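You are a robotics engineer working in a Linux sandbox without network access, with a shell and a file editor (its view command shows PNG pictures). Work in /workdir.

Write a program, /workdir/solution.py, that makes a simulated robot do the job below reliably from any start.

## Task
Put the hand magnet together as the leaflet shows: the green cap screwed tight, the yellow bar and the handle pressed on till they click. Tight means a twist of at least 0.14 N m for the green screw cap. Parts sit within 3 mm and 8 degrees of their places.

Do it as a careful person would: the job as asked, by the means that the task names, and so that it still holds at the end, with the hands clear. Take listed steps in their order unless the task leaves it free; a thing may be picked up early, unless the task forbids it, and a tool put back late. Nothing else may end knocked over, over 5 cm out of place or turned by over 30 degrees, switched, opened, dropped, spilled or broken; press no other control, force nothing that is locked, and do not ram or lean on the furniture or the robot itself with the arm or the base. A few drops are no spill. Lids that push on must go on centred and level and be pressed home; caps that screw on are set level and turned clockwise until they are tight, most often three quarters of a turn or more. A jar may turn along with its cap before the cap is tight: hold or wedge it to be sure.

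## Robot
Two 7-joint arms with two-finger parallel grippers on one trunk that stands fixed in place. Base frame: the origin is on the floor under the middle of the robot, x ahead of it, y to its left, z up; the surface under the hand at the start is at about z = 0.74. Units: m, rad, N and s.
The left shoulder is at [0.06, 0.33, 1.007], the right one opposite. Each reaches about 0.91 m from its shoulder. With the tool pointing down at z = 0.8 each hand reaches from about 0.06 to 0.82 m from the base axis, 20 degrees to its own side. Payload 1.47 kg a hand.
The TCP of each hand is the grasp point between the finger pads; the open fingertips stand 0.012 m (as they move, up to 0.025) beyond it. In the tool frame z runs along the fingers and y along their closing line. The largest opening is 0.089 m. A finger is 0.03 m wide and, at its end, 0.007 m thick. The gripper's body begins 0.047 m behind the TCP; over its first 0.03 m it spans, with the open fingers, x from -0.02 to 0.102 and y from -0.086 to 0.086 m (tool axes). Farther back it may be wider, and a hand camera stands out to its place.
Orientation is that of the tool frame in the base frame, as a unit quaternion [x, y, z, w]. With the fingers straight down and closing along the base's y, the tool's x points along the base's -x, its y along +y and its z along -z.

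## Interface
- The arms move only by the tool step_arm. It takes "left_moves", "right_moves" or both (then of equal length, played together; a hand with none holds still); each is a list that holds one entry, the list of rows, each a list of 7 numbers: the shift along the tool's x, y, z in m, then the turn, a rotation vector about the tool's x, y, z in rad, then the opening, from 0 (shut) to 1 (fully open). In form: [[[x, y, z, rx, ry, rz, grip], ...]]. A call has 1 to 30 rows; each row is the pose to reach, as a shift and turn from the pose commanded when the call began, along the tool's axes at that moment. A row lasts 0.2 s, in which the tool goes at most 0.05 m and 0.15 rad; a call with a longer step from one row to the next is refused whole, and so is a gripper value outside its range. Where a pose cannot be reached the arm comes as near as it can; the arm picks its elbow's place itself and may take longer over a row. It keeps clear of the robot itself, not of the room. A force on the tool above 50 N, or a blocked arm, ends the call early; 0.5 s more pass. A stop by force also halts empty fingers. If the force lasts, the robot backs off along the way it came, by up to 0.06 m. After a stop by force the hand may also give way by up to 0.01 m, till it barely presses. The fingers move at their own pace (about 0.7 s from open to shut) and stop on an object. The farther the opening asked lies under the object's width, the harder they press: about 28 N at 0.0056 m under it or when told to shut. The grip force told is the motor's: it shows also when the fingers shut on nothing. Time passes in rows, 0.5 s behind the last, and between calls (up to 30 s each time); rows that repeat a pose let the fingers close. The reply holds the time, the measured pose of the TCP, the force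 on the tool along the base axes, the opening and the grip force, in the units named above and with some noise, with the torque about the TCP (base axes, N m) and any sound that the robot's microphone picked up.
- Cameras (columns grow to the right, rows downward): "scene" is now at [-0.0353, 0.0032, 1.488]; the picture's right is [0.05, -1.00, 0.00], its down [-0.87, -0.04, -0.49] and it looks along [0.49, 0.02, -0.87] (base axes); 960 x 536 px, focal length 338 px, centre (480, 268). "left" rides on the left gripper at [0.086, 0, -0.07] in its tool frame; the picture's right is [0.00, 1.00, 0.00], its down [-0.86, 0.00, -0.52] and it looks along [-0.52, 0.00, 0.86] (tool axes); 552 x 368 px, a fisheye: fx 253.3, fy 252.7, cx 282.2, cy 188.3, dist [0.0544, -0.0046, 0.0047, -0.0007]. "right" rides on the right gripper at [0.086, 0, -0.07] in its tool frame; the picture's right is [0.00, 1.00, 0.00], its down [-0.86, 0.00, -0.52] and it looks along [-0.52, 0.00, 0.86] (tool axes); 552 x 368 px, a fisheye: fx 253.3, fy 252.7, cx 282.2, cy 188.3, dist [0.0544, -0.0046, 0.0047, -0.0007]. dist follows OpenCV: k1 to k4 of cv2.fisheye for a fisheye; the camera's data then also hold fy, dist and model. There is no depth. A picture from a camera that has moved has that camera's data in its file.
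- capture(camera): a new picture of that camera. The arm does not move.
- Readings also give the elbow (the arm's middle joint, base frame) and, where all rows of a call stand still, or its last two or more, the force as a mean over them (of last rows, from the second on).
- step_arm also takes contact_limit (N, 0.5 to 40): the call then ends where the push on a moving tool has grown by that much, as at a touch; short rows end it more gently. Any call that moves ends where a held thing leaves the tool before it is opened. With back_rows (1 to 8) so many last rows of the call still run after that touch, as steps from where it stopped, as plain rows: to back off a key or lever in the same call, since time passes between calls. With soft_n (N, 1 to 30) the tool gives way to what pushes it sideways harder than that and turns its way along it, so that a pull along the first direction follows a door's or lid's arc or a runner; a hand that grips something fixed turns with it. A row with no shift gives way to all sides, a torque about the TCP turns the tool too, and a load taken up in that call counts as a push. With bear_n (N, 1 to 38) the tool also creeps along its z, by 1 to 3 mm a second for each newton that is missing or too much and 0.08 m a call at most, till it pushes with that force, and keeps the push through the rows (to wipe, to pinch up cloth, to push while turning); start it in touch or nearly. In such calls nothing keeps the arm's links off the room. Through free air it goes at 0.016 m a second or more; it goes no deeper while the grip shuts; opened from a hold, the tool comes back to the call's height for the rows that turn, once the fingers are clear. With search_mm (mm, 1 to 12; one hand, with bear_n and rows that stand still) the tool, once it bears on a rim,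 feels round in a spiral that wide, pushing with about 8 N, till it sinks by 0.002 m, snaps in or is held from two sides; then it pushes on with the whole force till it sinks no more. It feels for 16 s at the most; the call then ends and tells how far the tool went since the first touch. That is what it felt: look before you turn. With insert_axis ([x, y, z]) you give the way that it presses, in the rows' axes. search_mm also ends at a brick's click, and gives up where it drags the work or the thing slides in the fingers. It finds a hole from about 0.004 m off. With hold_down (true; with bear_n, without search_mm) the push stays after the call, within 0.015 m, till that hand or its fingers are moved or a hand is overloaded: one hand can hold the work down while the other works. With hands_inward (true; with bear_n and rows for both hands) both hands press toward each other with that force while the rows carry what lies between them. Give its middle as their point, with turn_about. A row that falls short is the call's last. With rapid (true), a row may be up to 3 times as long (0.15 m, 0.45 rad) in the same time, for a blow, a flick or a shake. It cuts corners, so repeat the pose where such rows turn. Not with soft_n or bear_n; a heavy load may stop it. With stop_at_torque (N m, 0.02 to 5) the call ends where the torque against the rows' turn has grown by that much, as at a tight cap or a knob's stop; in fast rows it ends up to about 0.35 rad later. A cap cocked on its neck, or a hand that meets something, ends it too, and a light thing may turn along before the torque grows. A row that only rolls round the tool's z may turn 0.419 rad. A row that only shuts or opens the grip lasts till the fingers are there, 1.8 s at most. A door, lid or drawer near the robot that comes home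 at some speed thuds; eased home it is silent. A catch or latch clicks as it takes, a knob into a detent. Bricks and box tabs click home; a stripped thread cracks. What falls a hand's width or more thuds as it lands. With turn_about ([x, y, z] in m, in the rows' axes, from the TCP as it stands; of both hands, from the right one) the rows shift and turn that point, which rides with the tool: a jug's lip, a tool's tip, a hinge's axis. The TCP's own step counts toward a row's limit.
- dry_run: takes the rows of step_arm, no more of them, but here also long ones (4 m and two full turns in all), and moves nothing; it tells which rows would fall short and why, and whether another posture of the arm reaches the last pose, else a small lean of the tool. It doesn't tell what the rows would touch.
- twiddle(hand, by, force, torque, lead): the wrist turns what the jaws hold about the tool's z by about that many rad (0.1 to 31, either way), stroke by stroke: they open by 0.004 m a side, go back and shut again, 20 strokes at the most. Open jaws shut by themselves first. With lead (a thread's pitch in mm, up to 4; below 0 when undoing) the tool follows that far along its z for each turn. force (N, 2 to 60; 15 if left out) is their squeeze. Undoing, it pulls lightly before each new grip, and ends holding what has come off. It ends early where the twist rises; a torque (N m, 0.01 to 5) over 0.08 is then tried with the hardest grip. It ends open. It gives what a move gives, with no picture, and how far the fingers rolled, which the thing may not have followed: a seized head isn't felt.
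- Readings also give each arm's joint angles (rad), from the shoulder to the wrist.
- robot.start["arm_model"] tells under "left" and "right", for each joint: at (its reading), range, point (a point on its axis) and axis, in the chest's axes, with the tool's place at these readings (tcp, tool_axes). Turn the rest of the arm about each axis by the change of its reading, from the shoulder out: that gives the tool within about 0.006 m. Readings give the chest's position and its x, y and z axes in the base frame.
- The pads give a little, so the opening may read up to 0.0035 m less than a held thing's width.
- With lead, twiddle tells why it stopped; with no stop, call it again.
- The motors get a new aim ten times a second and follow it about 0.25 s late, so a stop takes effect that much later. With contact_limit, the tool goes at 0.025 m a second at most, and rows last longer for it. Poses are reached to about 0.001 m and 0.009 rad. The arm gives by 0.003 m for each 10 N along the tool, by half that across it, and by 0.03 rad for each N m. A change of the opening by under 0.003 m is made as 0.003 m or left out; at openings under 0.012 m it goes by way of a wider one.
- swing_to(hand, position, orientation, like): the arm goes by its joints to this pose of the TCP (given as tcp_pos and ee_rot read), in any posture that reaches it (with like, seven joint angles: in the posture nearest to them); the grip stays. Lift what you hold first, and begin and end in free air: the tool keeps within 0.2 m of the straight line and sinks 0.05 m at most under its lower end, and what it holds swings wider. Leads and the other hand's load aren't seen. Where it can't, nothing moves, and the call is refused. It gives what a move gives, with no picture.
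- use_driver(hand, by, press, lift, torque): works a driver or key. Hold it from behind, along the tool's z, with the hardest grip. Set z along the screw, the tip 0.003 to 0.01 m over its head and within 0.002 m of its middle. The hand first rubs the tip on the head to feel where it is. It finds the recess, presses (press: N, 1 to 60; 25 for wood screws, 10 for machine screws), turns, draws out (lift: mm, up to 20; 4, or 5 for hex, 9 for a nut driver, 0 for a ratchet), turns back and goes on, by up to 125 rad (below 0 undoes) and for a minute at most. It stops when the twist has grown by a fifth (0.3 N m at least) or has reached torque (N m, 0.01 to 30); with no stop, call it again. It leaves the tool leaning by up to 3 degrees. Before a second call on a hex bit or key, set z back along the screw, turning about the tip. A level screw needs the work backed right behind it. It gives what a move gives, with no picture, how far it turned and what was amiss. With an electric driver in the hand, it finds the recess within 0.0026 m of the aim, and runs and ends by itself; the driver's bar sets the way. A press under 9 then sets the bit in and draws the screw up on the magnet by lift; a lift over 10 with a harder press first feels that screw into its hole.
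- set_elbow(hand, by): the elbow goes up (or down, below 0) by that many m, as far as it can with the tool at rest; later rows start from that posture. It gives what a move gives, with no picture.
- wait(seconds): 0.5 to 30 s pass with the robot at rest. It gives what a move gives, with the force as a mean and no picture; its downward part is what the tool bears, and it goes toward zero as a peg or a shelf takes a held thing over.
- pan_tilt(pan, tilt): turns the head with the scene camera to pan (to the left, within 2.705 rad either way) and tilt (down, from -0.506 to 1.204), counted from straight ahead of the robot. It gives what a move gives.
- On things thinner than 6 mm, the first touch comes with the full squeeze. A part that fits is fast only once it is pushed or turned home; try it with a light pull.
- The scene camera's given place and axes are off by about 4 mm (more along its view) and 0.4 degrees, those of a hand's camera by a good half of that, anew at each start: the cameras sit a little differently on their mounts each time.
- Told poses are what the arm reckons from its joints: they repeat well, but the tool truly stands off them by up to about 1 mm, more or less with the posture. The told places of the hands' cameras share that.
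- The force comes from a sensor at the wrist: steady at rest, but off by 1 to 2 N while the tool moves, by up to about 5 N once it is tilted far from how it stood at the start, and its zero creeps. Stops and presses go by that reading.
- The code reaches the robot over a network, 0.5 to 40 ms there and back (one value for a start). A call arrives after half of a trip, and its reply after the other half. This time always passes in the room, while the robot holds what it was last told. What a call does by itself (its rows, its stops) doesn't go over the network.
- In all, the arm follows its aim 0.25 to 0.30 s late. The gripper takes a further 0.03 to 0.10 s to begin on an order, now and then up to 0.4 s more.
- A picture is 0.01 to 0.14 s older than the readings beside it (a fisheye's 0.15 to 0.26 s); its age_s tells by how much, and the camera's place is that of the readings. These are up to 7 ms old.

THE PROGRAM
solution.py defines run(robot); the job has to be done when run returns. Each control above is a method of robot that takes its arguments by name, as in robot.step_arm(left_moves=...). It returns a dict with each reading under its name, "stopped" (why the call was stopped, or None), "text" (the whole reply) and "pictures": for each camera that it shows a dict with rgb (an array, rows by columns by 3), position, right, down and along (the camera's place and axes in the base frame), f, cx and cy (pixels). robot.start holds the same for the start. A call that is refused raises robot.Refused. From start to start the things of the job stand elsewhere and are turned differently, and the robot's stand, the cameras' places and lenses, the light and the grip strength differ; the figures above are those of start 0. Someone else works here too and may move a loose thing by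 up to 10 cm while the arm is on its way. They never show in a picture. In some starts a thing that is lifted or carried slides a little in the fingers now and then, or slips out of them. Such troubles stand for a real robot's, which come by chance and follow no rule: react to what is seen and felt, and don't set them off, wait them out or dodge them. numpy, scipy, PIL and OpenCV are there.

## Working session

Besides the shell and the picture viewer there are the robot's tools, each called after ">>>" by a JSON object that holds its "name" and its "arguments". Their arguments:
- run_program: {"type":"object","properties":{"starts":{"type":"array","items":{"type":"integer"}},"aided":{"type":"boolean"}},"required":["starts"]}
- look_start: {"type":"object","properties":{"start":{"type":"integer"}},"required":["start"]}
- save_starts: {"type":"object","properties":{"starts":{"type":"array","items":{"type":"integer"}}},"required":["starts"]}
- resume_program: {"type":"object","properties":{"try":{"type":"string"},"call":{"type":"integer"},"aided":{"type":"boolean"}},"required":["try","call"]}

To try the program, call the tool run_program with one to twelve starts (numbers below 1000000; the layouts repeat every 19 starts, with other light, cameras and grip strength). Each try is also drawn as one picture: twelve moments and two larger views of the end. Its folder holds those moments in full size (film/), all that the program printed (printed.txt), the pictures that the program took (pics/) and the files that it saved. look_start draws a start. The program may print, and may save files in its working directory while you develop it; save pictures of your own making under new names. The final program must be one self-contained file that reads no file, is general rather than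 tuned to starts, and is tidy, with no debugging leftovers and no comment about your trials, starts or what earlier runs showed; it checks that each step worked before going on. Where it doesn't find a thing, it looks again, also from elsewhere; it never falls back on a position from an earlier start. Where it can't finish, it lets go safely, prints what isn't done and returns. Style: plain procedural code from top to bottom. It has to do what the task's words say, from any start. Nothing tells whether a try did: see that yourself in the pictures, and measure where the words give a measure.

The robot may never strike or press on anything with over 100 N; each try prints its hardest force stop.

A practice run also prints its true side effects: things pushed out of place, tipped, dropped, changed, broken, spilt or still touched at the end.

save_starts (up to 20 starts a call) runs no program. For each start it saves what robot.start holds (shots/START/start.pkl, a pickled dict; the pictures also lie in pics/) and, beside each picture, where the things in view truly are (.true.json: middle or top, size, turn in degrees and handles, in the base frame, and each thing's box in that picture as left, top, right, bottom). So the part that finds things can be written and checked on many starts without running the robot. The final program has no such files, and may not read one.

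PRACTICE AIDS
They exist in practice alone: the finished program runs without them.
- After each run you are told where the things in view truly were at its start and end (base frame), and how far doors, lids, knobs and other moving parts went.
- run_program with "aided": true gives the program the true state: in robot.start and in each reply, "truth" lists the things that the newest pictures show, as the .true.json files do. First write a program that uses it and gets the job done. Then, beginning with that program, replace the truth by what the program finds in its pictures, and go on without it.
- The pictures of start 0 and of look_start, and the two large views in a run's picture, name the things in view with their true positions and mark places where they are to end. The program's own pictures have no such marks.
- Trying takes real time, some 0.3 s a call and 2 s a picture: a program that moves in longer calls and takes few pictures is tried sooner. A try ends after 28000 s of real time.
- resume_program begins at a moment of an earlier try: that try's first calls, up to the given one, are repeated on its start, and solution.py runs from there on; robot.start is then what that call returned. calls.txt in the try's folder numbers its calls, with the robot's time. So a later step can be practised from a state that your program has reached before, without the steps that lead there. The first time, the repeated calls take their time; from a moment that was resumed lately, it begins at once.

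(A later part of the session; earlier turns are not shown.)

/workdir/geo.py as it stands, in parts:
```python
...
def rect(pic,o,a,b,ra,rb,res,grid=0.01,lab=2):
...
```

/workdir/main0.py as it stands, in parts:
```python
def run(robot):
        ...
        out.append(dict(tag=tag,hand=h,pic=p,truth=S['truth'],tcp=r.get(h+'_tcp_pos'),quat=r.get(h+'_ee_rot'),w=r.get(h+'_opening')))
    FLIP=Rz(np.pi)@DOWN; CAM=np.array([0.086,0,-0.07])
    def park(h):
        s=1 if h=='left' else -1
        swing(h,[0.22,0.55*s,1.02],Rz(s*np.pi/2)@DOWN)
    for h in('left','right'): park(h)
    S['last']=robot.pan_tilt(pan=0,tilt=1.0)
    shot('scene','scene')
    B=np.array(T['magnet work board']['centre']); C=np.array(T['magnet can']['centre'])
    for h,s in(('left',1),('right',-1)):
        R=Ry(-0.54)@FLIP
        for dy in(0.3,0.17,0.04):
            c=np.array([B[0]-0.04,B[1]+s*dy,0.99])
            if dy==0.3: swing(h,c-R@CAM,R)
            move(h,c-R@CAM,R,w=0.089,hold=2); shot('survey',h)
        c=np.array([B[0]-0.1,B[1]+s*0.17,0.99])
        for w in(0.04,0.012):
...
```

View /workdir/v.png

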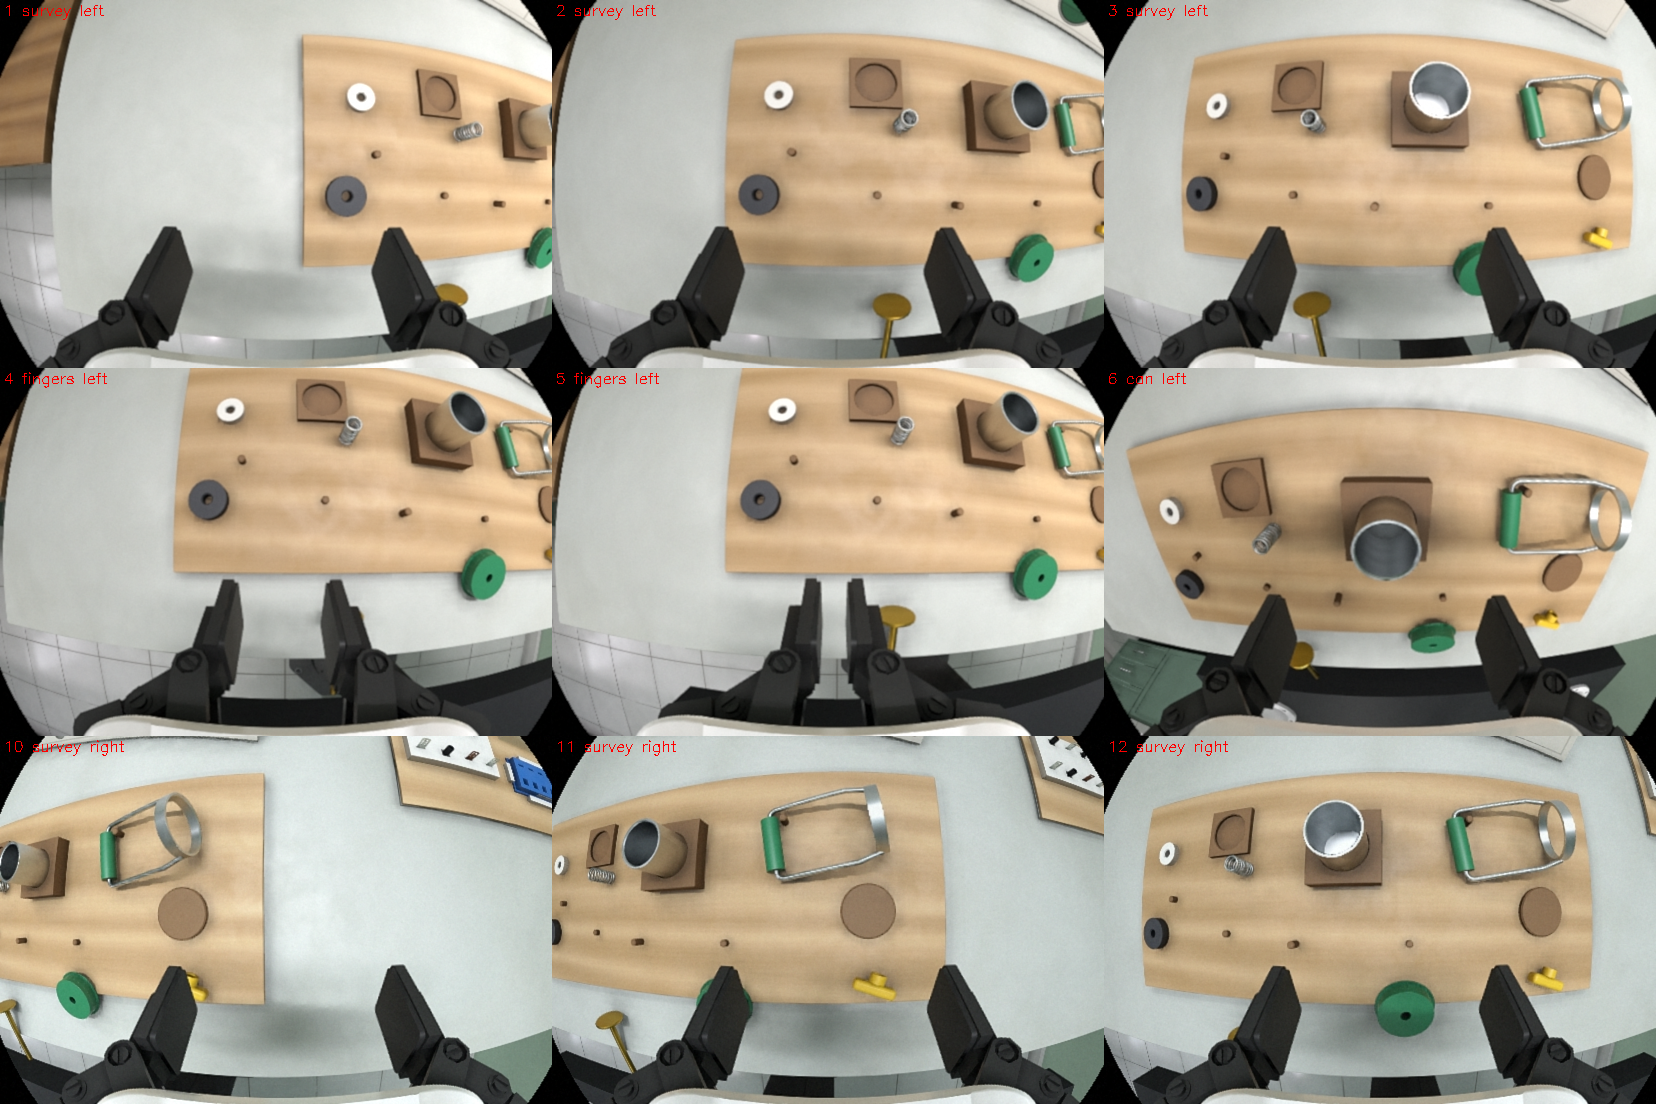

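View /workdir/m0.png

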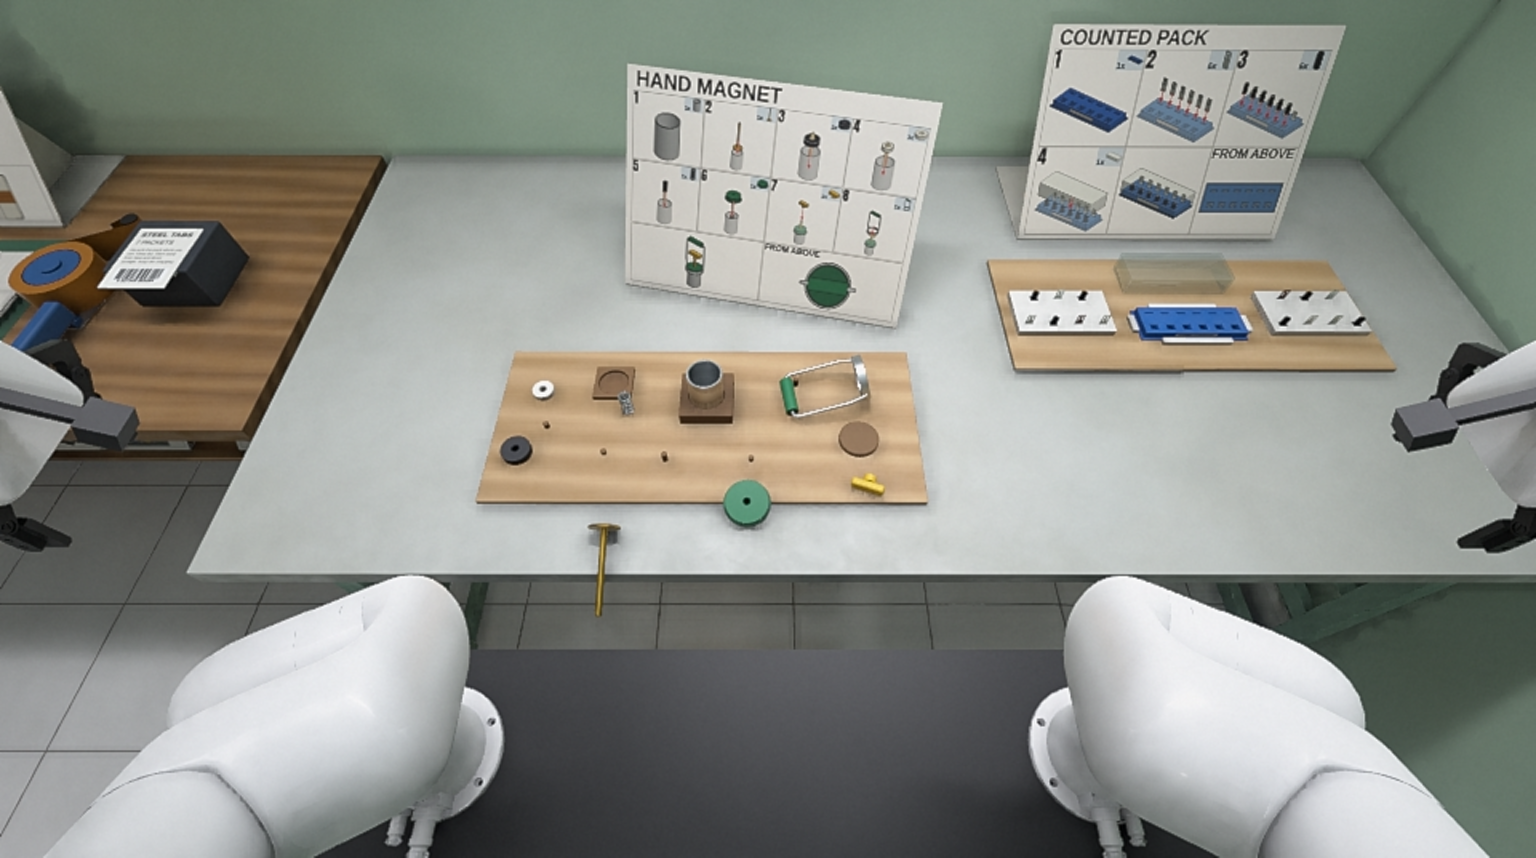

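```bash
cd /workdir && cat > ortho.py <<'E'
import pickle,cv2,numpy as np,sys
from geo import *
ims=[]
for s in range(10):
    V=pickle.load(open(f'runs/011_start{s}/views.pkl','rb'))
    T={t['name']:t for v in V for t in v['truth']}
    B=np.array(T['magnet work board']['centre'])
    L=rect(V[2]['pic'],[B[0],B[1],.749],[0,-1,0],[-1,0,0],(-.40,0),(-.13,.24),.001,grid=0)
    R=rect(V[11]['pic'],[B[0],B[1],.749],[0,-1,0],[-1,0,0],(0,.40),(-.13,.24),.001,grid=0)
    im=np.hstack([L,R]); cv2.putText(im,str(s),(3,15),0,0.5,(0,0,255),1); ims.append(im[:,:800][:370])
cv2.imwrite('v.png',np.vstack([np.hstack(ims[i:i+2]) for i in range(2,10,2)]))
E
python3 ortho.py
```

```text
(no output)
```

View /workdir/v.png

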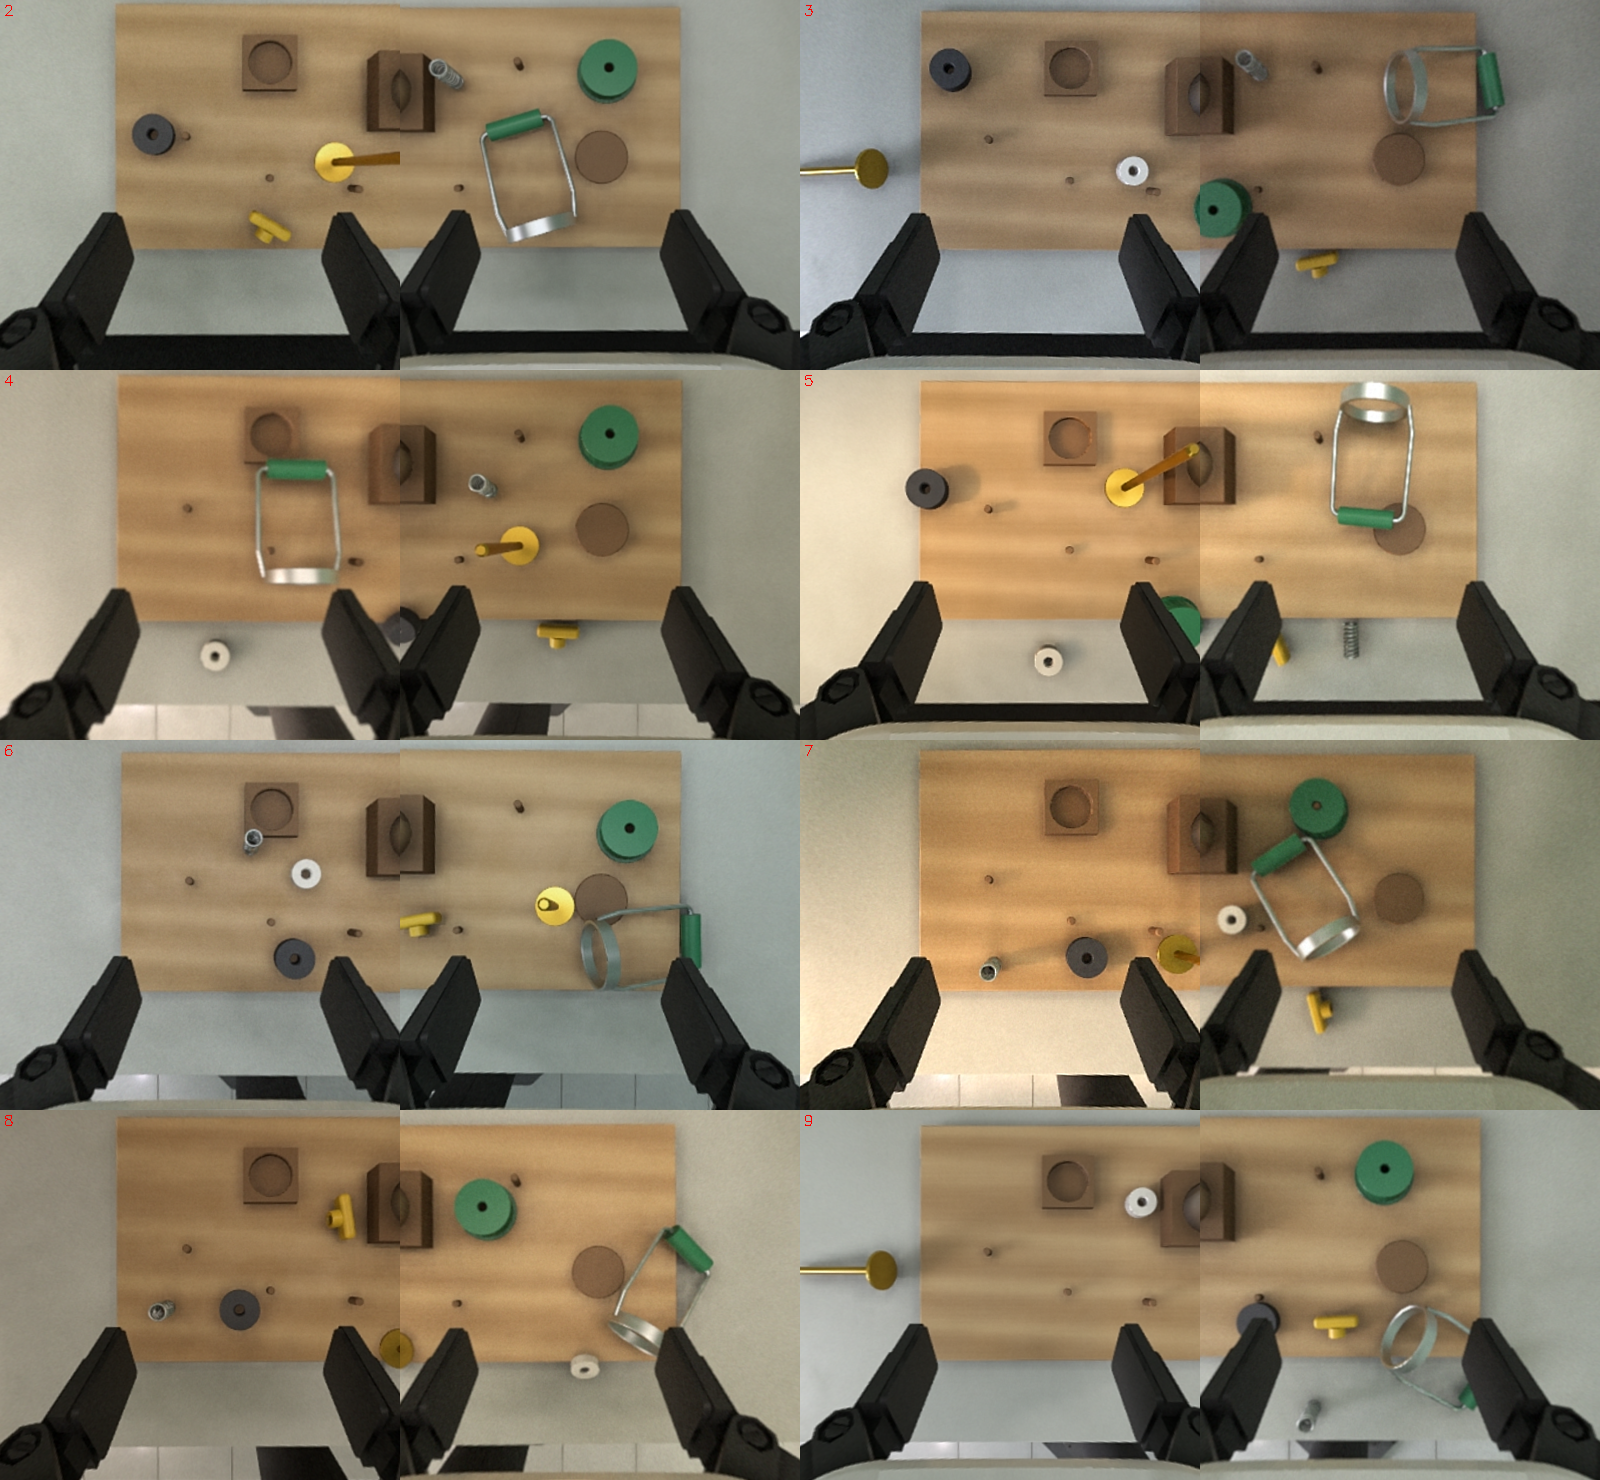

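```bash
mkdir -p /workdir/src && cd /workdir
cat > src/10_geometry.py <<'E'
"""Puts the hand magnet together: rod, magnet, buffer, spring, cap, bar, handle."""
import cv2
import numpy as np
from scipy.spatial.transform import Rotation

X, Y, Z = np.eye(3)


# ---------------------------------------------------------------- poses (4 x 4 matrices)

def unit(v):
    return v / (np.linalg.norm(v, axis=-1, keepdims=True) + 1e-12)


def pose(shift=(0, 0, 0), turn=(0, 0, 0)):
    T = np.eye(4)
    T[:3, :3] = Rotation.from_rotvec(turn).as_matrix()
    T[:3, 3] = shift
    return T


def turned(axis, degrees):
    return pose(turn=axis * np.radians(degrees))


def carry(T, points):
    return points @ T[:3, :3].T + T[:3, 3]


def turn_of(T):
    return Rotation.from_matrix(T[..., :3, :3]).as_rotvec()


def nudged(T, shift, turn=(0, 0, 0)):
    """T shifted, and turned about its own origin, both along the base axes."""
    return pose(T[:3, 3] + shift, turn) @ pose(-T[:3, 3]) @ T


def turn_between(a, b):
    axis = np.cross(a, b)
    return unit(axis + 1e-9 * X) * np.arctan2(np.linalg.norm(axis), a @ b)


# ---------------------------------------------------------------- solids, in mm

def box(low, high, bevel=0, T=np.eye(4)):
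    low, high = np.array(low) / 1e3, np.array(high) / 1e3
    return dict(frame=T @ pose((low + high) / 2), half=abs(high - low) / 2 - bevel / 1e3,
                bevel=bevel / 1e3, ring=-1.0)


def tube(start, end, radius, bore=0):
    start, end = np.array(start) / 1e3, np.array(end) / 1e3
    ring = (radius + bore) / 2e3 if bore else 0.0
    return dict(frame=pose((start + end) / 2, turn_between(Z, unit(end - start))),
                half=np.array([radius / 1e3 - ring, 1.0, np.linalg.norm(end - start) / 2]),
                bevel=0.0, ring=ring)


def disc(low, high, radius, bore=0, at=(0, 0)):
    return tube((*at, low), (*at, high), radius, bore)


def placed(solids, T):
    return [dict(solid, frame=T @ solid["frame"]) for solid in solids]


def distance_to(solids):
    """Gives the function that tells how far points lie outside these solids."""
    inverse = np.linalg.inv([solid["frame"] for solid in solids]).astype(np.float32)
    axes, origin = inverse[:, :3, :3].transpose(1, 0, 2), inverse[:, :3, 3].T[..., None]
    half, bevel, ring = (np.float32([solid[key] for solid in solids]).T[..., None]
                         for key in ("half", "bevel", "ring"))

    def distance(points):
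        q = abs(axes @ points.reshape(-1, 3).T.astype(np.float32) + origin)
        q[0] = np.where(ring < 0, q[0], abs(np.sqrt(q[0] ** 2 + q[1] ** 2) - ring))
        q -= half
        outside = np.sqrt((np.maximum(q, 0) ** 2).sum(0)) + np.minimum(q.max(0), 0)
        return (outside - bevel).min(0).reshape(points.shape[:-1])

    return distance


def spread(half, step):
    count = max(1, round(2 * half / step))
    return (np.arange(count) + 0.5) / count * 2 * half - half


def outline(solids, step):
    """Rows of point, direction and radius: sharp edges (radius 0) and the axes of round sides."""
    rows = []
    for solid in solids:
        half, ring, own = solid["half"], solid["ring"], []
        if ring < 0:
            for along, u, v in ((X, Y, Z), (Y, Z, X), (Z, X, Y)):
                own += [[*(s * along + half * (i * u + j * v)), *along, radius]
                        for s in spread(half @ along, step) for i in (-1, 1) for j in (-1, 1)
                        for radius in {solid["bevel"], -solid["bevel"]}]
        else:
            for radius in (ring + half[0], ring - half[0])[:1 + (ring > 0)]:
                own += [[radius * np.cos(a), radius * np.sin(a), z, -np.sin(a), np.cos(a), 0, 0]
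                        for a in spread(np.pi, step / radius) for z in (-half[2], half[2])]
            own += [[0, 0, z, 0, 0, 1, side * (ring + half[0])]
                    for z in spread(half[2], step) for side in (-1, 1)]
        own = np.array(own)
        rows.append(np.c_[carry(solid["frame"], own[:, :3]),
                          own[:, 3:6] @ solid["frame"][:3, :3].T, own[:, 6]])
    return np.vstack(rows)


def skin(solids, step):
    """Points all over the surfaces of these solids."""
    points = []
    for solid in solids:
        half = solid["half"] + solid["bevel"]
        if solid["ring"] >= 0:
            half = half * X + solid["ring"] * (X + Y) + half[0] * Y + half * Z
        ticks = [np.linspace(-h, h, int(2 * h / step) + 2) for h in half]
        grid = np.stack(np.meshgrid(*ticks), -1).reshape(-1, 3)
        grid = grid[(abs(grid) > half - 1e-6).any(1)]
        if solid["ring"] >= 0:
            grid[:, :2] = unit(grid[:, :2]) * abs(grid[:, :2]).max(1, keepdims=True)
            grid = grid[np.hypot(*grid[:, :2].T) >= solid["ring"] - solid["half"][0]]
        points.append(carry(solid["frame"], grid))
    return np.vstack(points)


E
cat > src/20_models.py <<'E'
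# ---------------------------------------------------------------- the things of the job

TABLE_Z, BOARD_Z = 0.740, 0.749
BOARD = [box((-120, -280, -9), (120, 280, 0)),
         box((-3, -33, 0), (63, 33, 20)),
         box((38, 103, 0), (92, 157, 6)),
         disc(0, 3, 26, at=(-30, -200)),
         disc(0, 10, 3.5, at=(-10, 210)),
         disc(0, 10, 3.5, at=(-50, 130)),
         disc(0, 24, 3.5, at=(-60, 50)),
         disc(0, 10, 3.5, at=(-60, -60)),
         disc(0, 20, 3.5, at=(60, -120))]
CAN = [disc(0, 62, 23, 21)]
SOLIDS = dict(
    rod=[disc(0, 3, 19.5), disc(3, 104, 4)],
    magnet=[disc(0, 12, 19, 5)],
    buffer=[disc(0, 9, 14, 5)],
    spring=[disc(0, 33, 7.5, 6)],
    cap=[disc(3, 16, 26.5, 5), disc(0, 3, 29.5, 24)],
    bar=[box((-21, -8, 10), (21, 8, 20), bevel=3), disc(0, 10, 7.5, 4)],
    handle=[tube((-27, 0, 105.5), (27, 0, 105.5), 9), disc(0, 12, 30.5, 27)]
    + [tube((side * x0, 0, z0), (side * x1, 0, z1), 2) for side in (-1, 1)
       for x0, z0, x1, z1 in ((30, 8, 35.5, 29), (35.5, 29, 35.5, 98), (35.5, 98, 28, 105.5))])


def tip_reach(width):
    """How far the fingertips stand beyond the TCP at this opening."""
    return np.interp(width, (0, .022, .036, .0486, .062, .076, .0889),
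                     (.0248, .0251, .0245, .0232, .0205, .0168, .0124))


def fingers(width):
    y, z = width * 500, tip_reach(width) * 1e3
    return [box((-16, side * y, z - back), (16, side * (y + thick), z - front))
            for side in (-1, 1) for front, back, thick in ((0, 11, 7), (11, 43, 12))]


def hand_body(width):
    y, z = width * 500, tip_reach(width) * 1e3
    return ([tube((0, side * (y + 12), z - 44), (0, side * (y + 34), z - 72), 14) for side in (-1, 1)]
            + [box((-25, -53, -75), (25, 53, -46)), box((-38, -53, -155), (38, 53, -75)),
               box((-58, -20, -120), (-30, 20, -83)), disc(-200, -155, 42)])


CAMERA_BODY = [box((73, -14, -98), (111, 14, -64)), tube((35, 0, -122), (90, 0, -92), 9)]


E
cat > src/30_vision.py <<'E'
# ---------------------------------------------------------------- pictures

def project(view, points):
    """Pixel columns and rows of points in the base frame."""
    x, y, z = np.moveaxis((points - view["pose"][:3, 3]) @ view["pose"][:3, :3], -1, 0)
    scale = 1 / np.maximum(z, 1e-3)
    if view["dist"] is not None:
        radius = np.hypot(x, y) + 1e-12
        angle = np.arctan2(radius, z)
        scale = angle * np.polyval([*view["dist"][::-1], 1], np.minimum(angle, 1.5) ** 2) / radius
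    return np.stack([x * scale, y * scale], -1) * view["focal"] + view["centre"]


def sample(image, pixels):
    pixels = np.float32(pixels)
    return cv2.remap(image, pixels[..., 0], pixels[..., 1], cv2.INTER_LINEAR)


def make_view(picture, tool=None, width=None, fix=np.eye(4)):
    """A picture with its camera, its colour gradients and the mask of what it shows of the bench."""
    camera = np.eye(4)
    camera[:3] = np.array([picture[key] for key in ("right", "down", "along", "position")]).T
    rgb = cv2.GaussianBlur(np.float32(picture["rgb"]), (0, 0), 0.6)
    level = cv2.GaussianBlur(rgb.mean(2), (0, 0), 3)[..., None] + 40
    view = dict(pose=camera @ fix, rgb=rgb, dist=picture.get("dist"),
                focal=np.array([picture["f"], picture.get("fy", picture["f"])]),
                centre=np.array([picture["cx"], picture["cy"]]),
                gx=cv2.Scharr(rgb, -1, 1, 0) / 32 / level, gy=cv2.Scharr(rgb, -1, 0, 1) / 32 / level)
    free = np.zeros(rgb.shape[:2], np.float32)
    free[3:-3, 3:-3] = 1
    if tool is not None:
        rows, columns = np.indices(free.shape)
        free *= np.hypot(columns - picture["cx"], rows - picture["cy"]) < 1.1 * picture["f"]
        for solid in placed(fingers(width) + hand_body(width)[:3], tool):
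            hull = cv2.convexHull(np.int32(project(view, skin([solid], 0.01)).round()))
            cv2.fillConvexPoly(free, hull, 0)
    view["free"] = cv2.erode(free, np.ones((7, 7)))
    return view


def visible_edges(edges, distance, eye):
    """Those points of an outline that are seen from the eye, with their directions."""
    points, along, radius = edges[:, :3], edges[:, 3:6], edges[:, 6:]
    away = points - eye
    away -= along * (away * along).sum(1, keepdims=True)
    sine = np.minimum(abs(radius) / np.linalg.norm(away, axis=1, keepdims=True), 1)
    away = unit(away)
    points = points + radius * np.sqrt(1 - sine ** 2) * np.cross(along, away) - abs(radius) * sine * away
    ray, travelled, seen = unit(eye - points), np.full(len(points), 0.0015), np.ones(len(points), bool)
    for step in 0.0007 * 1.25 ** np.arange(14):
        gap = distance(points + ray * travelled[:, None])
        seen &= gap > -0.0002
        travelled += np.maximum(gap, step)
    return points[seen], along[seen]


def match_edges(view, points, along, reach):
    """For edge points of a model: how their pixels move across the edge when they move, how
    many pixels off the picture's edge lies, and how well it matches (0 to 1)."""
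    pixels = project(view, points)
    slope = (project(view, points[:, None] + 1e-4 * np.eye(3)) - pixels[:, None]) / 1e-4
    tangent = unit((slope * along[..., None]).sum(1))
    normal = tangent[:, ::-1] * [1, -1]
    offsets = np.arange(-2.5 * reach - 1, 2.5 * reach + 1.1, 0.5)
    line = pixels[:, None] + offsets[:, None] * normal[:, None]
    gx, gy = sample(view["gx"], line), sample(view["gy"], line)
    nx, ny = np.float32(normal.T)[..., None, None]
    across = np.sqrt(((gx * nx + gy * ny) ** 2).sum(2))
    strength = np.maximum(across - np.sqrt(((gx * ny - gy * nx) ** 2).sum(2)), 0)[:, 1:-1] ** 2
    before, here, after = across[:, :-2], across[:, 1:-1], across[:, 2:]
    offsets = offsets[1:-1] + 0.25 * (after - before) / np.maximum(2 * here - before - after, 1e-6)
    match = (strength / (strength + 0.04 ** 2) * ((here > before) & (here >= after))
             * np.exp(-0.5 * (offsets / reach) ** 2))
    best = np.arange(len(points)), match.argmax(1)
    return (slope * normal[:, None]).sum(2), np.where(match[best] > 0, offsets[best], 0), match[best]


def in_sight(view, model, T, cover=()):
    """The model's edge points that this view shows when it stands at T, in the model's frame."""
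    eye = carry(np.linalg.inv(T), view["pose"][:3, 3])
    solids = model["solids"] + placed(cover, np.linalg.inv(T))
    points, along = visible_edges(model["edges"], distance_to(solids), eye)
    free = sample(view["free"], project(view, carry(T, points))[None])[0] > 0.5 if len(points) else []
    return points[free], along[free]


E
cat > dev.py <<'E'
import glob,pickle,sys,time
exec(''.join(open(f).read() for f in sorted(glob.glob('/workdir/src/*.py'))))
np.set_printoptions(precision=2,suppress=True,linewidth=200)
def toolpose(v):
    T=np.eye(4); T[:3,:3]=Rotation.from_quat(v['quat']).as_matrix(); T[:3,3]=v['tcp']; return T
def load(s,fix=None,run='011'):
    V=pickle.load(open(f'/workdir/runs/{run}_start{s}/views.pkl','rb')); out=[]
    for v in V:
        w=make_view(v['pic']) if v['hand']=='scene' else make_view(v['pic'],toolpose(v),v['w'],fix[v['hand']] if fix else np.eye(4))
        w.update(tag=v['tag'],hand=v['hand'],raw=v); out.append(w)
    return out,{t['name']:t for v in V for t in v['truth']}
def draw(view,items,zoom=3,size=None,at=None,mask=False):
    """items: list of point arrays (base frame)"""
    px=[project(view,p) for p in items if len(p)]
    im=np.ascontiguousarray(np.uint8(view['rgb'])[:,:,::-1])
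    if mask: im[view['free']<.5,2]+=60
    if size:
        c=project(view,np.array(at)) if at is not None else np.vstack(px).mean(0); o=np.round(c-size/2)
        im=cv2.warpAffine(im,np.float32([[1,0,-o[0]],[0,1,-o[1]]]),(size,size))
    else: o=np.zeros(2)
    im=cv2.resize(im,None,fx=zoom,fy=zoom,interpolation=cv2.INTER_CUBIC)
    for k,P in enumerate(px):
        for u in ((P-o+.5)*zoom-.5): cv2.circle(im,(int(round(u[0])),int(round(u[1]))),1 if zoom>2.5 else 0,[(0,0,255),(255,0,0),(255,0,255),(0,255,255)][k%4],-1)
    return im
def sheet(ims,n,name='v.png'):
    ims=list(ims)
    while len(ims)%n: ims.append(ims[0]*0)
    cv2.imwrite('/workdir/'+name,np.vstack([np.hstack(ims[i:i+n]) for i in range(0,len(ims),n)]))
def label(im,t): cv2.putText(im,t,(3,14),0,0.45,(0,0,255),1); return im
E
cat > t1.py <<'E'
from dev import *
V,T=load(1)
B=pose([*T['magnet work board']['centre'][:2],BOARD_Z])
m=dict(solids=BOARD,edges=outline(BOARD,0.004))
ims=[]
for i in (3,4,6,7):
    t=time.time(); p,a=in_sight(V[i],m,B); print(len(p),time.time()-t)
    ims.append(draw(V[i],[carry(B,p)],zoom=1.5,mask=True))
sheet(ims,2)
E
python3 t1.py
```

```text
699 0.002384662628173828
530 0.00228118896484375
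789 0.002265453338623047
467 0.002209186553955078
```

View /workdir/v.png

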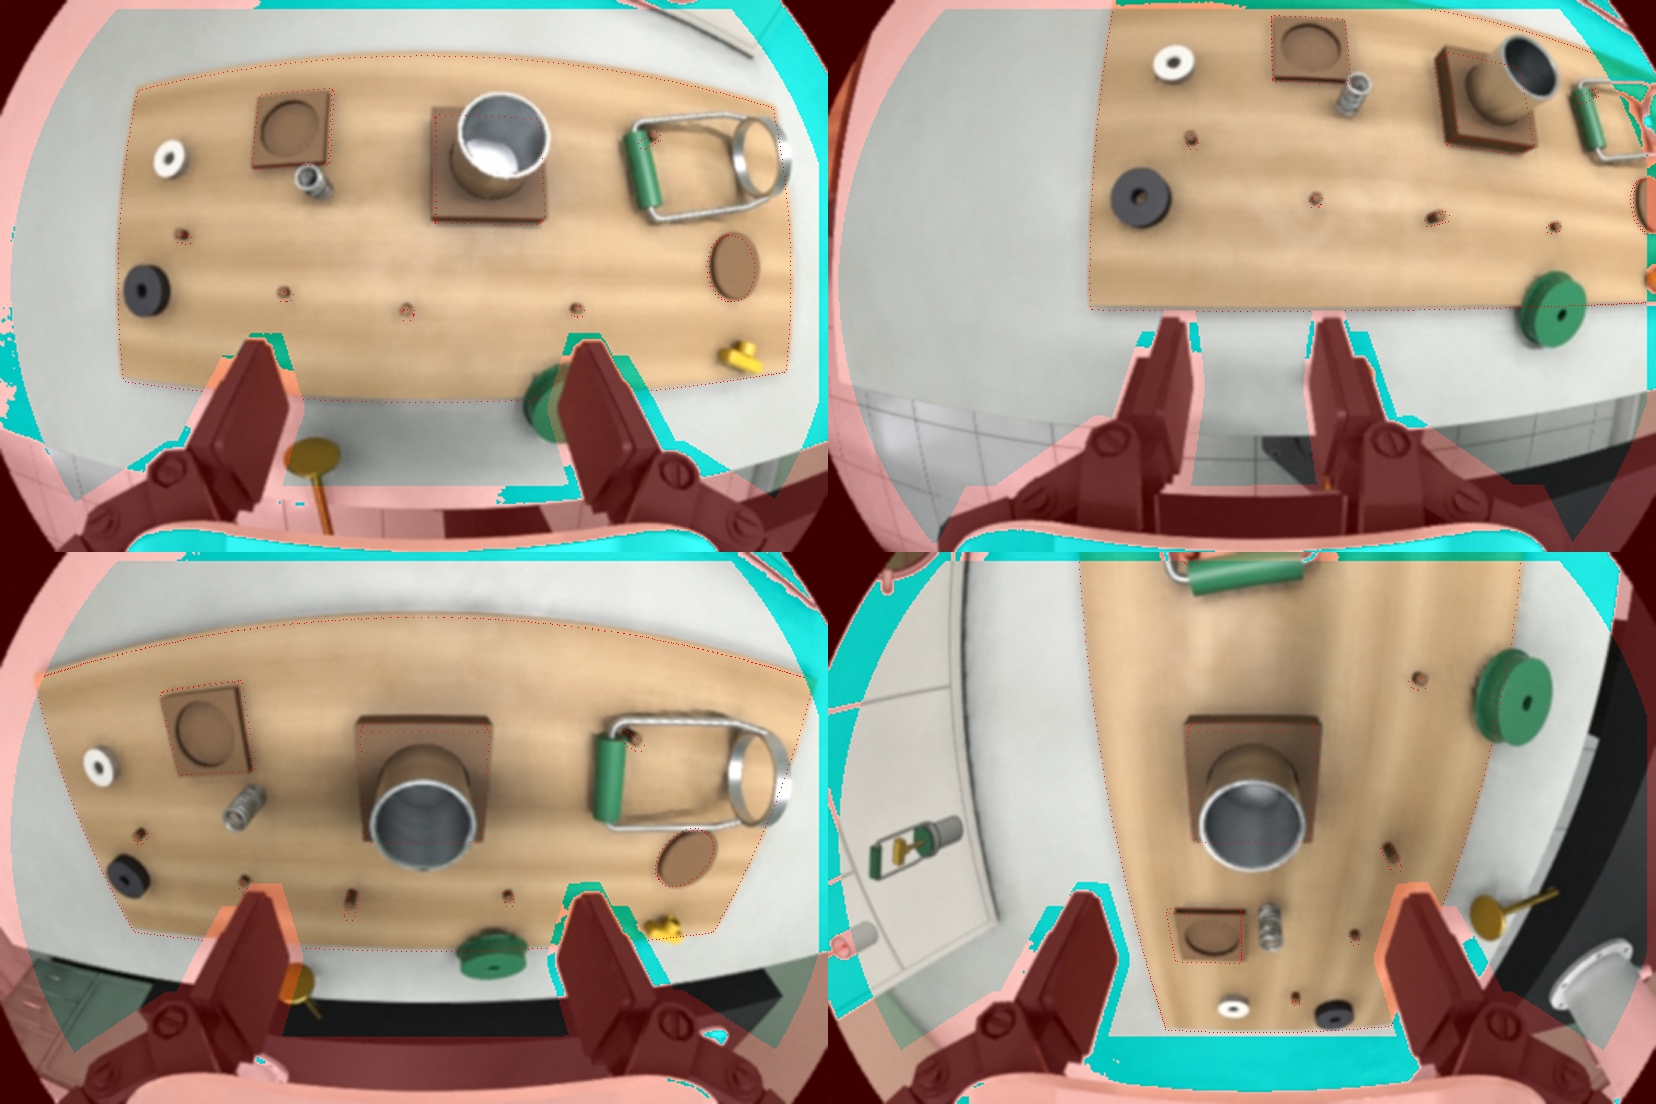

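```bash
cd /workdir && ls src && sed -i 's/im\[view\[.free.\]<.5,2\]+=60/im[view["free"]<.5]\/\/=2/' dev.py && cat >> src/30_vision.py <<'E'
def edge_equations(view, points, along, reach):
    """Weighted rows that tie a shift and a turn about the base origin to the edges' offsets."""
    if not len(points):
        return np.zeros((0, 6)), np.zeros(0)
    slope, offset, match = match_edges(view, points, along, reach)
    weight = np.sqrt(match)
    return np.c_[slope, np.cross(points, slope)] * weight[:, None], offset * weight


def about(T):
    """Turns a shift and turn along T's own axes into one about the base origin."""
    R = T[:3, :3]
    return np.block([[R, np.cross(T[:3, 3], R.T).T], [np.zeros((3, 3)), R]])


def fit(model, T, views, reaches=(3, 2, 1.5, 1, 1), slack=(0.01,) * 3 + (0.2,) * 3, cover=()):
    """The pose near T at which the model's edges lie on those of the pictures. slack is how
    far it may be expected to shift along and turn about its own axes."""
    stiffness, moved = np.diag(1 / np.square(slack)), np.zeros(6)
    for reach in reaches:
        seen = [(view, *in_sight(view, model, T, cover)) for view in views]
        for _ in range(2):
            rows = [edge_equations(view, carry(T, points), along @ T[:3, :3].T, reach)
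                    for view, points, along in seen]
            A, b = np.vstack([A for A, _ in rows]) @ about(T), np.concatenate([b for _, b in rows])
            step = np.linalg.solve(A.T @ A + stiffness, A.T @ b - stiffness @ moved)
            T, moved = T @ pose(step[:3], step[3:]), moved + step
    return T


def calibrate(model, T, views):
    """Fits the board's place and the error in the mounting of the camera that took these views."""
    stiffness = np.diag(1 / np.square([0.01, 0.01, 1e-5, 1e-5, 1e-5, 0.05] + [0.003] * 3 + [0.005] * 3))
    fix = np.eye(4)
    for reach in (4, 4, 3, 3, 2, 2, 1.5, 1.5, 1, 1, 1, 1):
        H, g = stiffness.copy(), -stiffness @ np.r_[np.zeros(6), fix[:3, 3], turn_of(fix)]
        for view in views:
            view = dict(view, pose=view["pose"] @ fix)
            points, along = in_sight(view, model, T)
            A, b = edge_equations(view, carry(T, points), along @ T[:3, :3].T, reach)
            A = np.c_[A @ about(T), -A @ about(view["pose"])]
            H, g = H + A.T @ A, g + A.T @ b
        step = np.linalg.solve(H, g)
        T, fix = T @ pose(step[:3], step[3:6]), fix @ pose(step[6:9], step[9:])
    return T, fix


E
cat > t2.py <<'E'
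from dev import *
m=dict(solids=BOARD,edges=outline(BOARD,0.004))
FIX={}
for s in range(10):
    V,T=load(s); FIX[s]={}
    B=pose([*T['magnet work board']['centre'][:2],BOARD_Z])
    for h in('left','right'):
        o=''
        for tags in (('survey','can'),('survey',),('can',)):
            t=time.time()
            B1,fix=calibrate(m,B,[v for v in V if v['hand']==h and v['tag'] in tags])
            if len(tags)==2: FIX[s][h]=fix; FIX[s][h+'B']=B1
            o+=' | B %s %.2f t %s r %s'%((B1-B)[:2,3]*1e3,np.degrees(turn_of(B1)[2]),fix[:3,3]*1e3,np.degrees(turn_of(fix)))
        print(s,h[0],o)
pickle.dump(FIX,open('fix.pkl','wb')); print(time.time()-t)
E
python3 t2.py
```

```text
10_geometry.py
20_models.py
30_vision.py
0 l  | B [-0.36 -0.03] 0.07 t [0.67 1.54 0.17] r [ 0.04  0.22 -0.06] | B [-1.74  0.21] 0.07 t [ 0.01  0.01 -0.56] r [-0.52  0.27 -0.05] | B [-0.39  1.07] -0.03 t [1.02 1.58 0.28] r [0.03 0.13 0.05]
0 r  | B [-0.42  0.84] -0.01 t [ 2.97  2.66 -0.28] r [-0.03 -0.06  0.16] | B [-0.9  3. ] 0.16 t [-0.01  0.06 -1.4 ] r [-0.53  0.05  0.07] | B [-0.32  1.1 ] 0.21 t [ 3.02  2.84 -0.17] r [-0.04  0.02 -0.07]
1 l  | B [-0.22  0.14] 0.04 t [1.57 2.23 2.58] r [-0.12 -0.21 -0.24] | B [-0.37  2.41] 0.05 t [ 0.06 -0.16  1.78] r [-0.62 -0.29 -0.28] | B [-0.21 -0.38] -0.22 t [0.67 2.3  2.91] r [-0.14 -0.14 -0.06]
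1 r  | B [ 0.47 -0.88] -0.15 t [-1.34  2.28  0.87] r [ 0.13 -0.05  0.4 ] | B [ 1.03 -2.44] -0.01 t [-0.09 -0.    0.03] r [-0.13  0.04  0.32] | B [ 0.56 -1.09] 0.16 t [-1.25  2.15  1.  ] r [0.06 0.03 0.07]
2 l  | B [0.93 1.38] 0.08 t [0.85 2.12 5.17] r [-0.09  0.15 -0.1 ] | B [-0.45  2.12] 0.02 t [-0.02 -0.04  4.14] r [-0.74  0.16 -0.06] | B [0.92 1.92] 0.01 t [1.57 2.42 5.53] r [-0.07  0.02 -0.02]
2 r  | B [0.73 1.18] -0.13 t [-0.94  2.05  0.09] r [-0.21 -0.02  0.26] | B [ 0.14 -1.41] -0.05 t [-0.07 -0.1  -0.98] r [-0.71  0.14  0.28] | B [0.83 1.55] 0.12 t [-0.25  2.26  0.12] r [-0.19 -0.03 -0.01]
3 l  | B [-1.97  1.23] -0.16 t [ 1.03  1.08 -1.95] r [-0.08 -0.2  -0.13] | B [-1.83  2.51] -0.03 t [-0.05 -0.18 -2.54] r [-0.41 -0.26 -0.29] | B [-2.05  1.46] -0.13 t [ 0.86  1.11 -1.79] r [-0.06 -0.15 -0.14]
3 r  | B [-0.46  0.68] 0.03 t [ 1.57  1.48 -3.44] r [0.09 0.16 0.08] | B [-1.11  2.86] 0.03 t [ 0.01  0.02 -3.72] r [-0.34  0.06  0.11] | B [-0.48  0.66] 0.02 t [ 1.49  1.88 -3.5 ] r [0.18 0.17 0.08]
4 l  | B [2.15 1.13] -0.31 t [-0.53 -2.65  5.57] r [ 0.04  0.06 -0.03] | B [-1.71 -0.38] 0.29 t [-0.18  0.49  4.35] r [-0.57  0.42 -0.63] | B [1.45 0.59] -0.36 t [ 0.53 -4.11  4.67] r [ 0.01 -0.12 -0.07]
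4 r  | B [-0.18  1.29] 0.08 t [ 0.83 -0.05 -0.55] r [-0.09 -0.51 -0.28] | B [-1.24  2.86] 0.08 t [-0.01  0.04 -0.49] r [-0.28 -0.63 -0.28] | B [-0.19  0.81] 0.05 t [ 0.16  0.23 -0.63] r [-0.02 -0.42 -0.23]
5 l  | B [-0.68  1.68] 0.07 t [-0.8   0.83 -1.76] r [-0.08  0.16 -0.2 ] | B [-0.81  0.19] 0.23 t [ 0.01  0.09 -2.14] r [-0.38  0.29 -0.37] | B [-0.81  1.65] -0.17 t [ 0.56  0.8  -1.49] r [-0.04 -0.11 -0.05]
5 r  | B [-0.85  0.27] 0.11 t [ 0.52  1.29 -4.49] r [-0.12  0.07 -0.04] | B [-1.26 -0.18] 0.11 t [ 0.03  0.08 -5.1 ] r [-0.43  0.15 -0.05] | B [-0.6   0.94] 0.31 t [ 2.55  2.79 -3.67] r [ 0.04 -0.15 -0.13]
6 l  | B [ 0.03 -0.09] 0.06 t [ 1.49  0.05 -0.37] r [ 0.24 -0.16 -0.22] | B [-1.69  1.67] 0.07 t [ 0.   -0.02 -1.12] r [-0.12 -0.21 -0.26] | B [-0.05  0.48] -0.00 t [ 1.54 -0.02 -0.18] r [ 0.23 -0.19 -0.15]
6 r  | B [0.11 0.63] -0.14 t [0.58 0.24 0.43] r [-0.06 -0.07 -0.31] | B [-2.98  1.13] 0.06 t [-0.03  0.03 -0.4 ] r [-0.55 -0.04 -0.46] | B [0.18 0.92] -0.36 t [1.26 0.36 0.47] r [-0.08 -0.23 -0.14]
7 l  | B [ 1.1  -0.32] -0.31 t [ 1.22 -1.62  0.47] r [ 0.07 -0.18  0.4 ] | B [-2.65  2.2 ] -0.13 t [-0.04 -0.07 -0.24] r [-0.45 -0.32  0.3 ] | B [ 1.02 -1.08] 0.05 t [-0.14 -1.36  0.72] r [0.15 0.12 0.11]
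7 r  | B [0.15 0.38] -0.04 t [ 2.98  1.44 -8.05] r [-0.05 -0.1  -0.  ] | B [-0.62  4.41] 0.02 t [ 0.03  0.01 -8.19] r [-0.45 -0.25 -0.04] | B [ 0.16 -0.97] -0.08 t [ 1.72  2.34 -8.18] r [0.13 0.07 0.06]
8 l  | B [-0.   -0.08] 0.09 t [0.99 0.6  4.75] r [0.03 0.15 0.06] | B [-1.2   1.05] 0.24 t [ 0.   -0.03  3.87] r [-0.4   0.13 -0.04] | B [-0.09  0.17] 0.02 t [0.85 0.45 4.97] r [0.03 0.16 0.08]
8 r  | B [-0.93  1.64] 0.18 t [ 1.27 -2.39 -2.68] r [-0.21  0.11  0.29] | B [-4.1   1.82] 0.06 t [ 0.02  0.04 -3.21] r [-0.42  0.22  0.41] | B [-0.6   1.38] 0.39 t [ 1.66 -1.36 -2.28] r [-0.07  0.15  0.08]
9 l  | B [-2.26 -0.31] -0.04 t [ 2.74 -0.04 -5.49] r [-0.09  0.06  0.12] | B [-4.67  2.81] 0.14 t [-0.01  0.29 -6.42] r [-0.56 -0.03 -0.03] | B [-2.29 -0.13] 0.03 t [ 2.46 -0.11 -5.44] r [-0.1   0.14  0.06]
9 r  | B [-0.38  0.85] 0.10 t [-0.89  2.76 -0.81] r [-0.18  0.09 -0.08] | B [-0.57  1.08] 0.11 t [ 0.03  0.08 -0.87] r [-0.73 -0.09 -0.06] | B [-0.39  0.61] -0.10 t [-0.95  3.4  -1.07] r [-0.04  0.05  0.07]
0.15495944023132324
```

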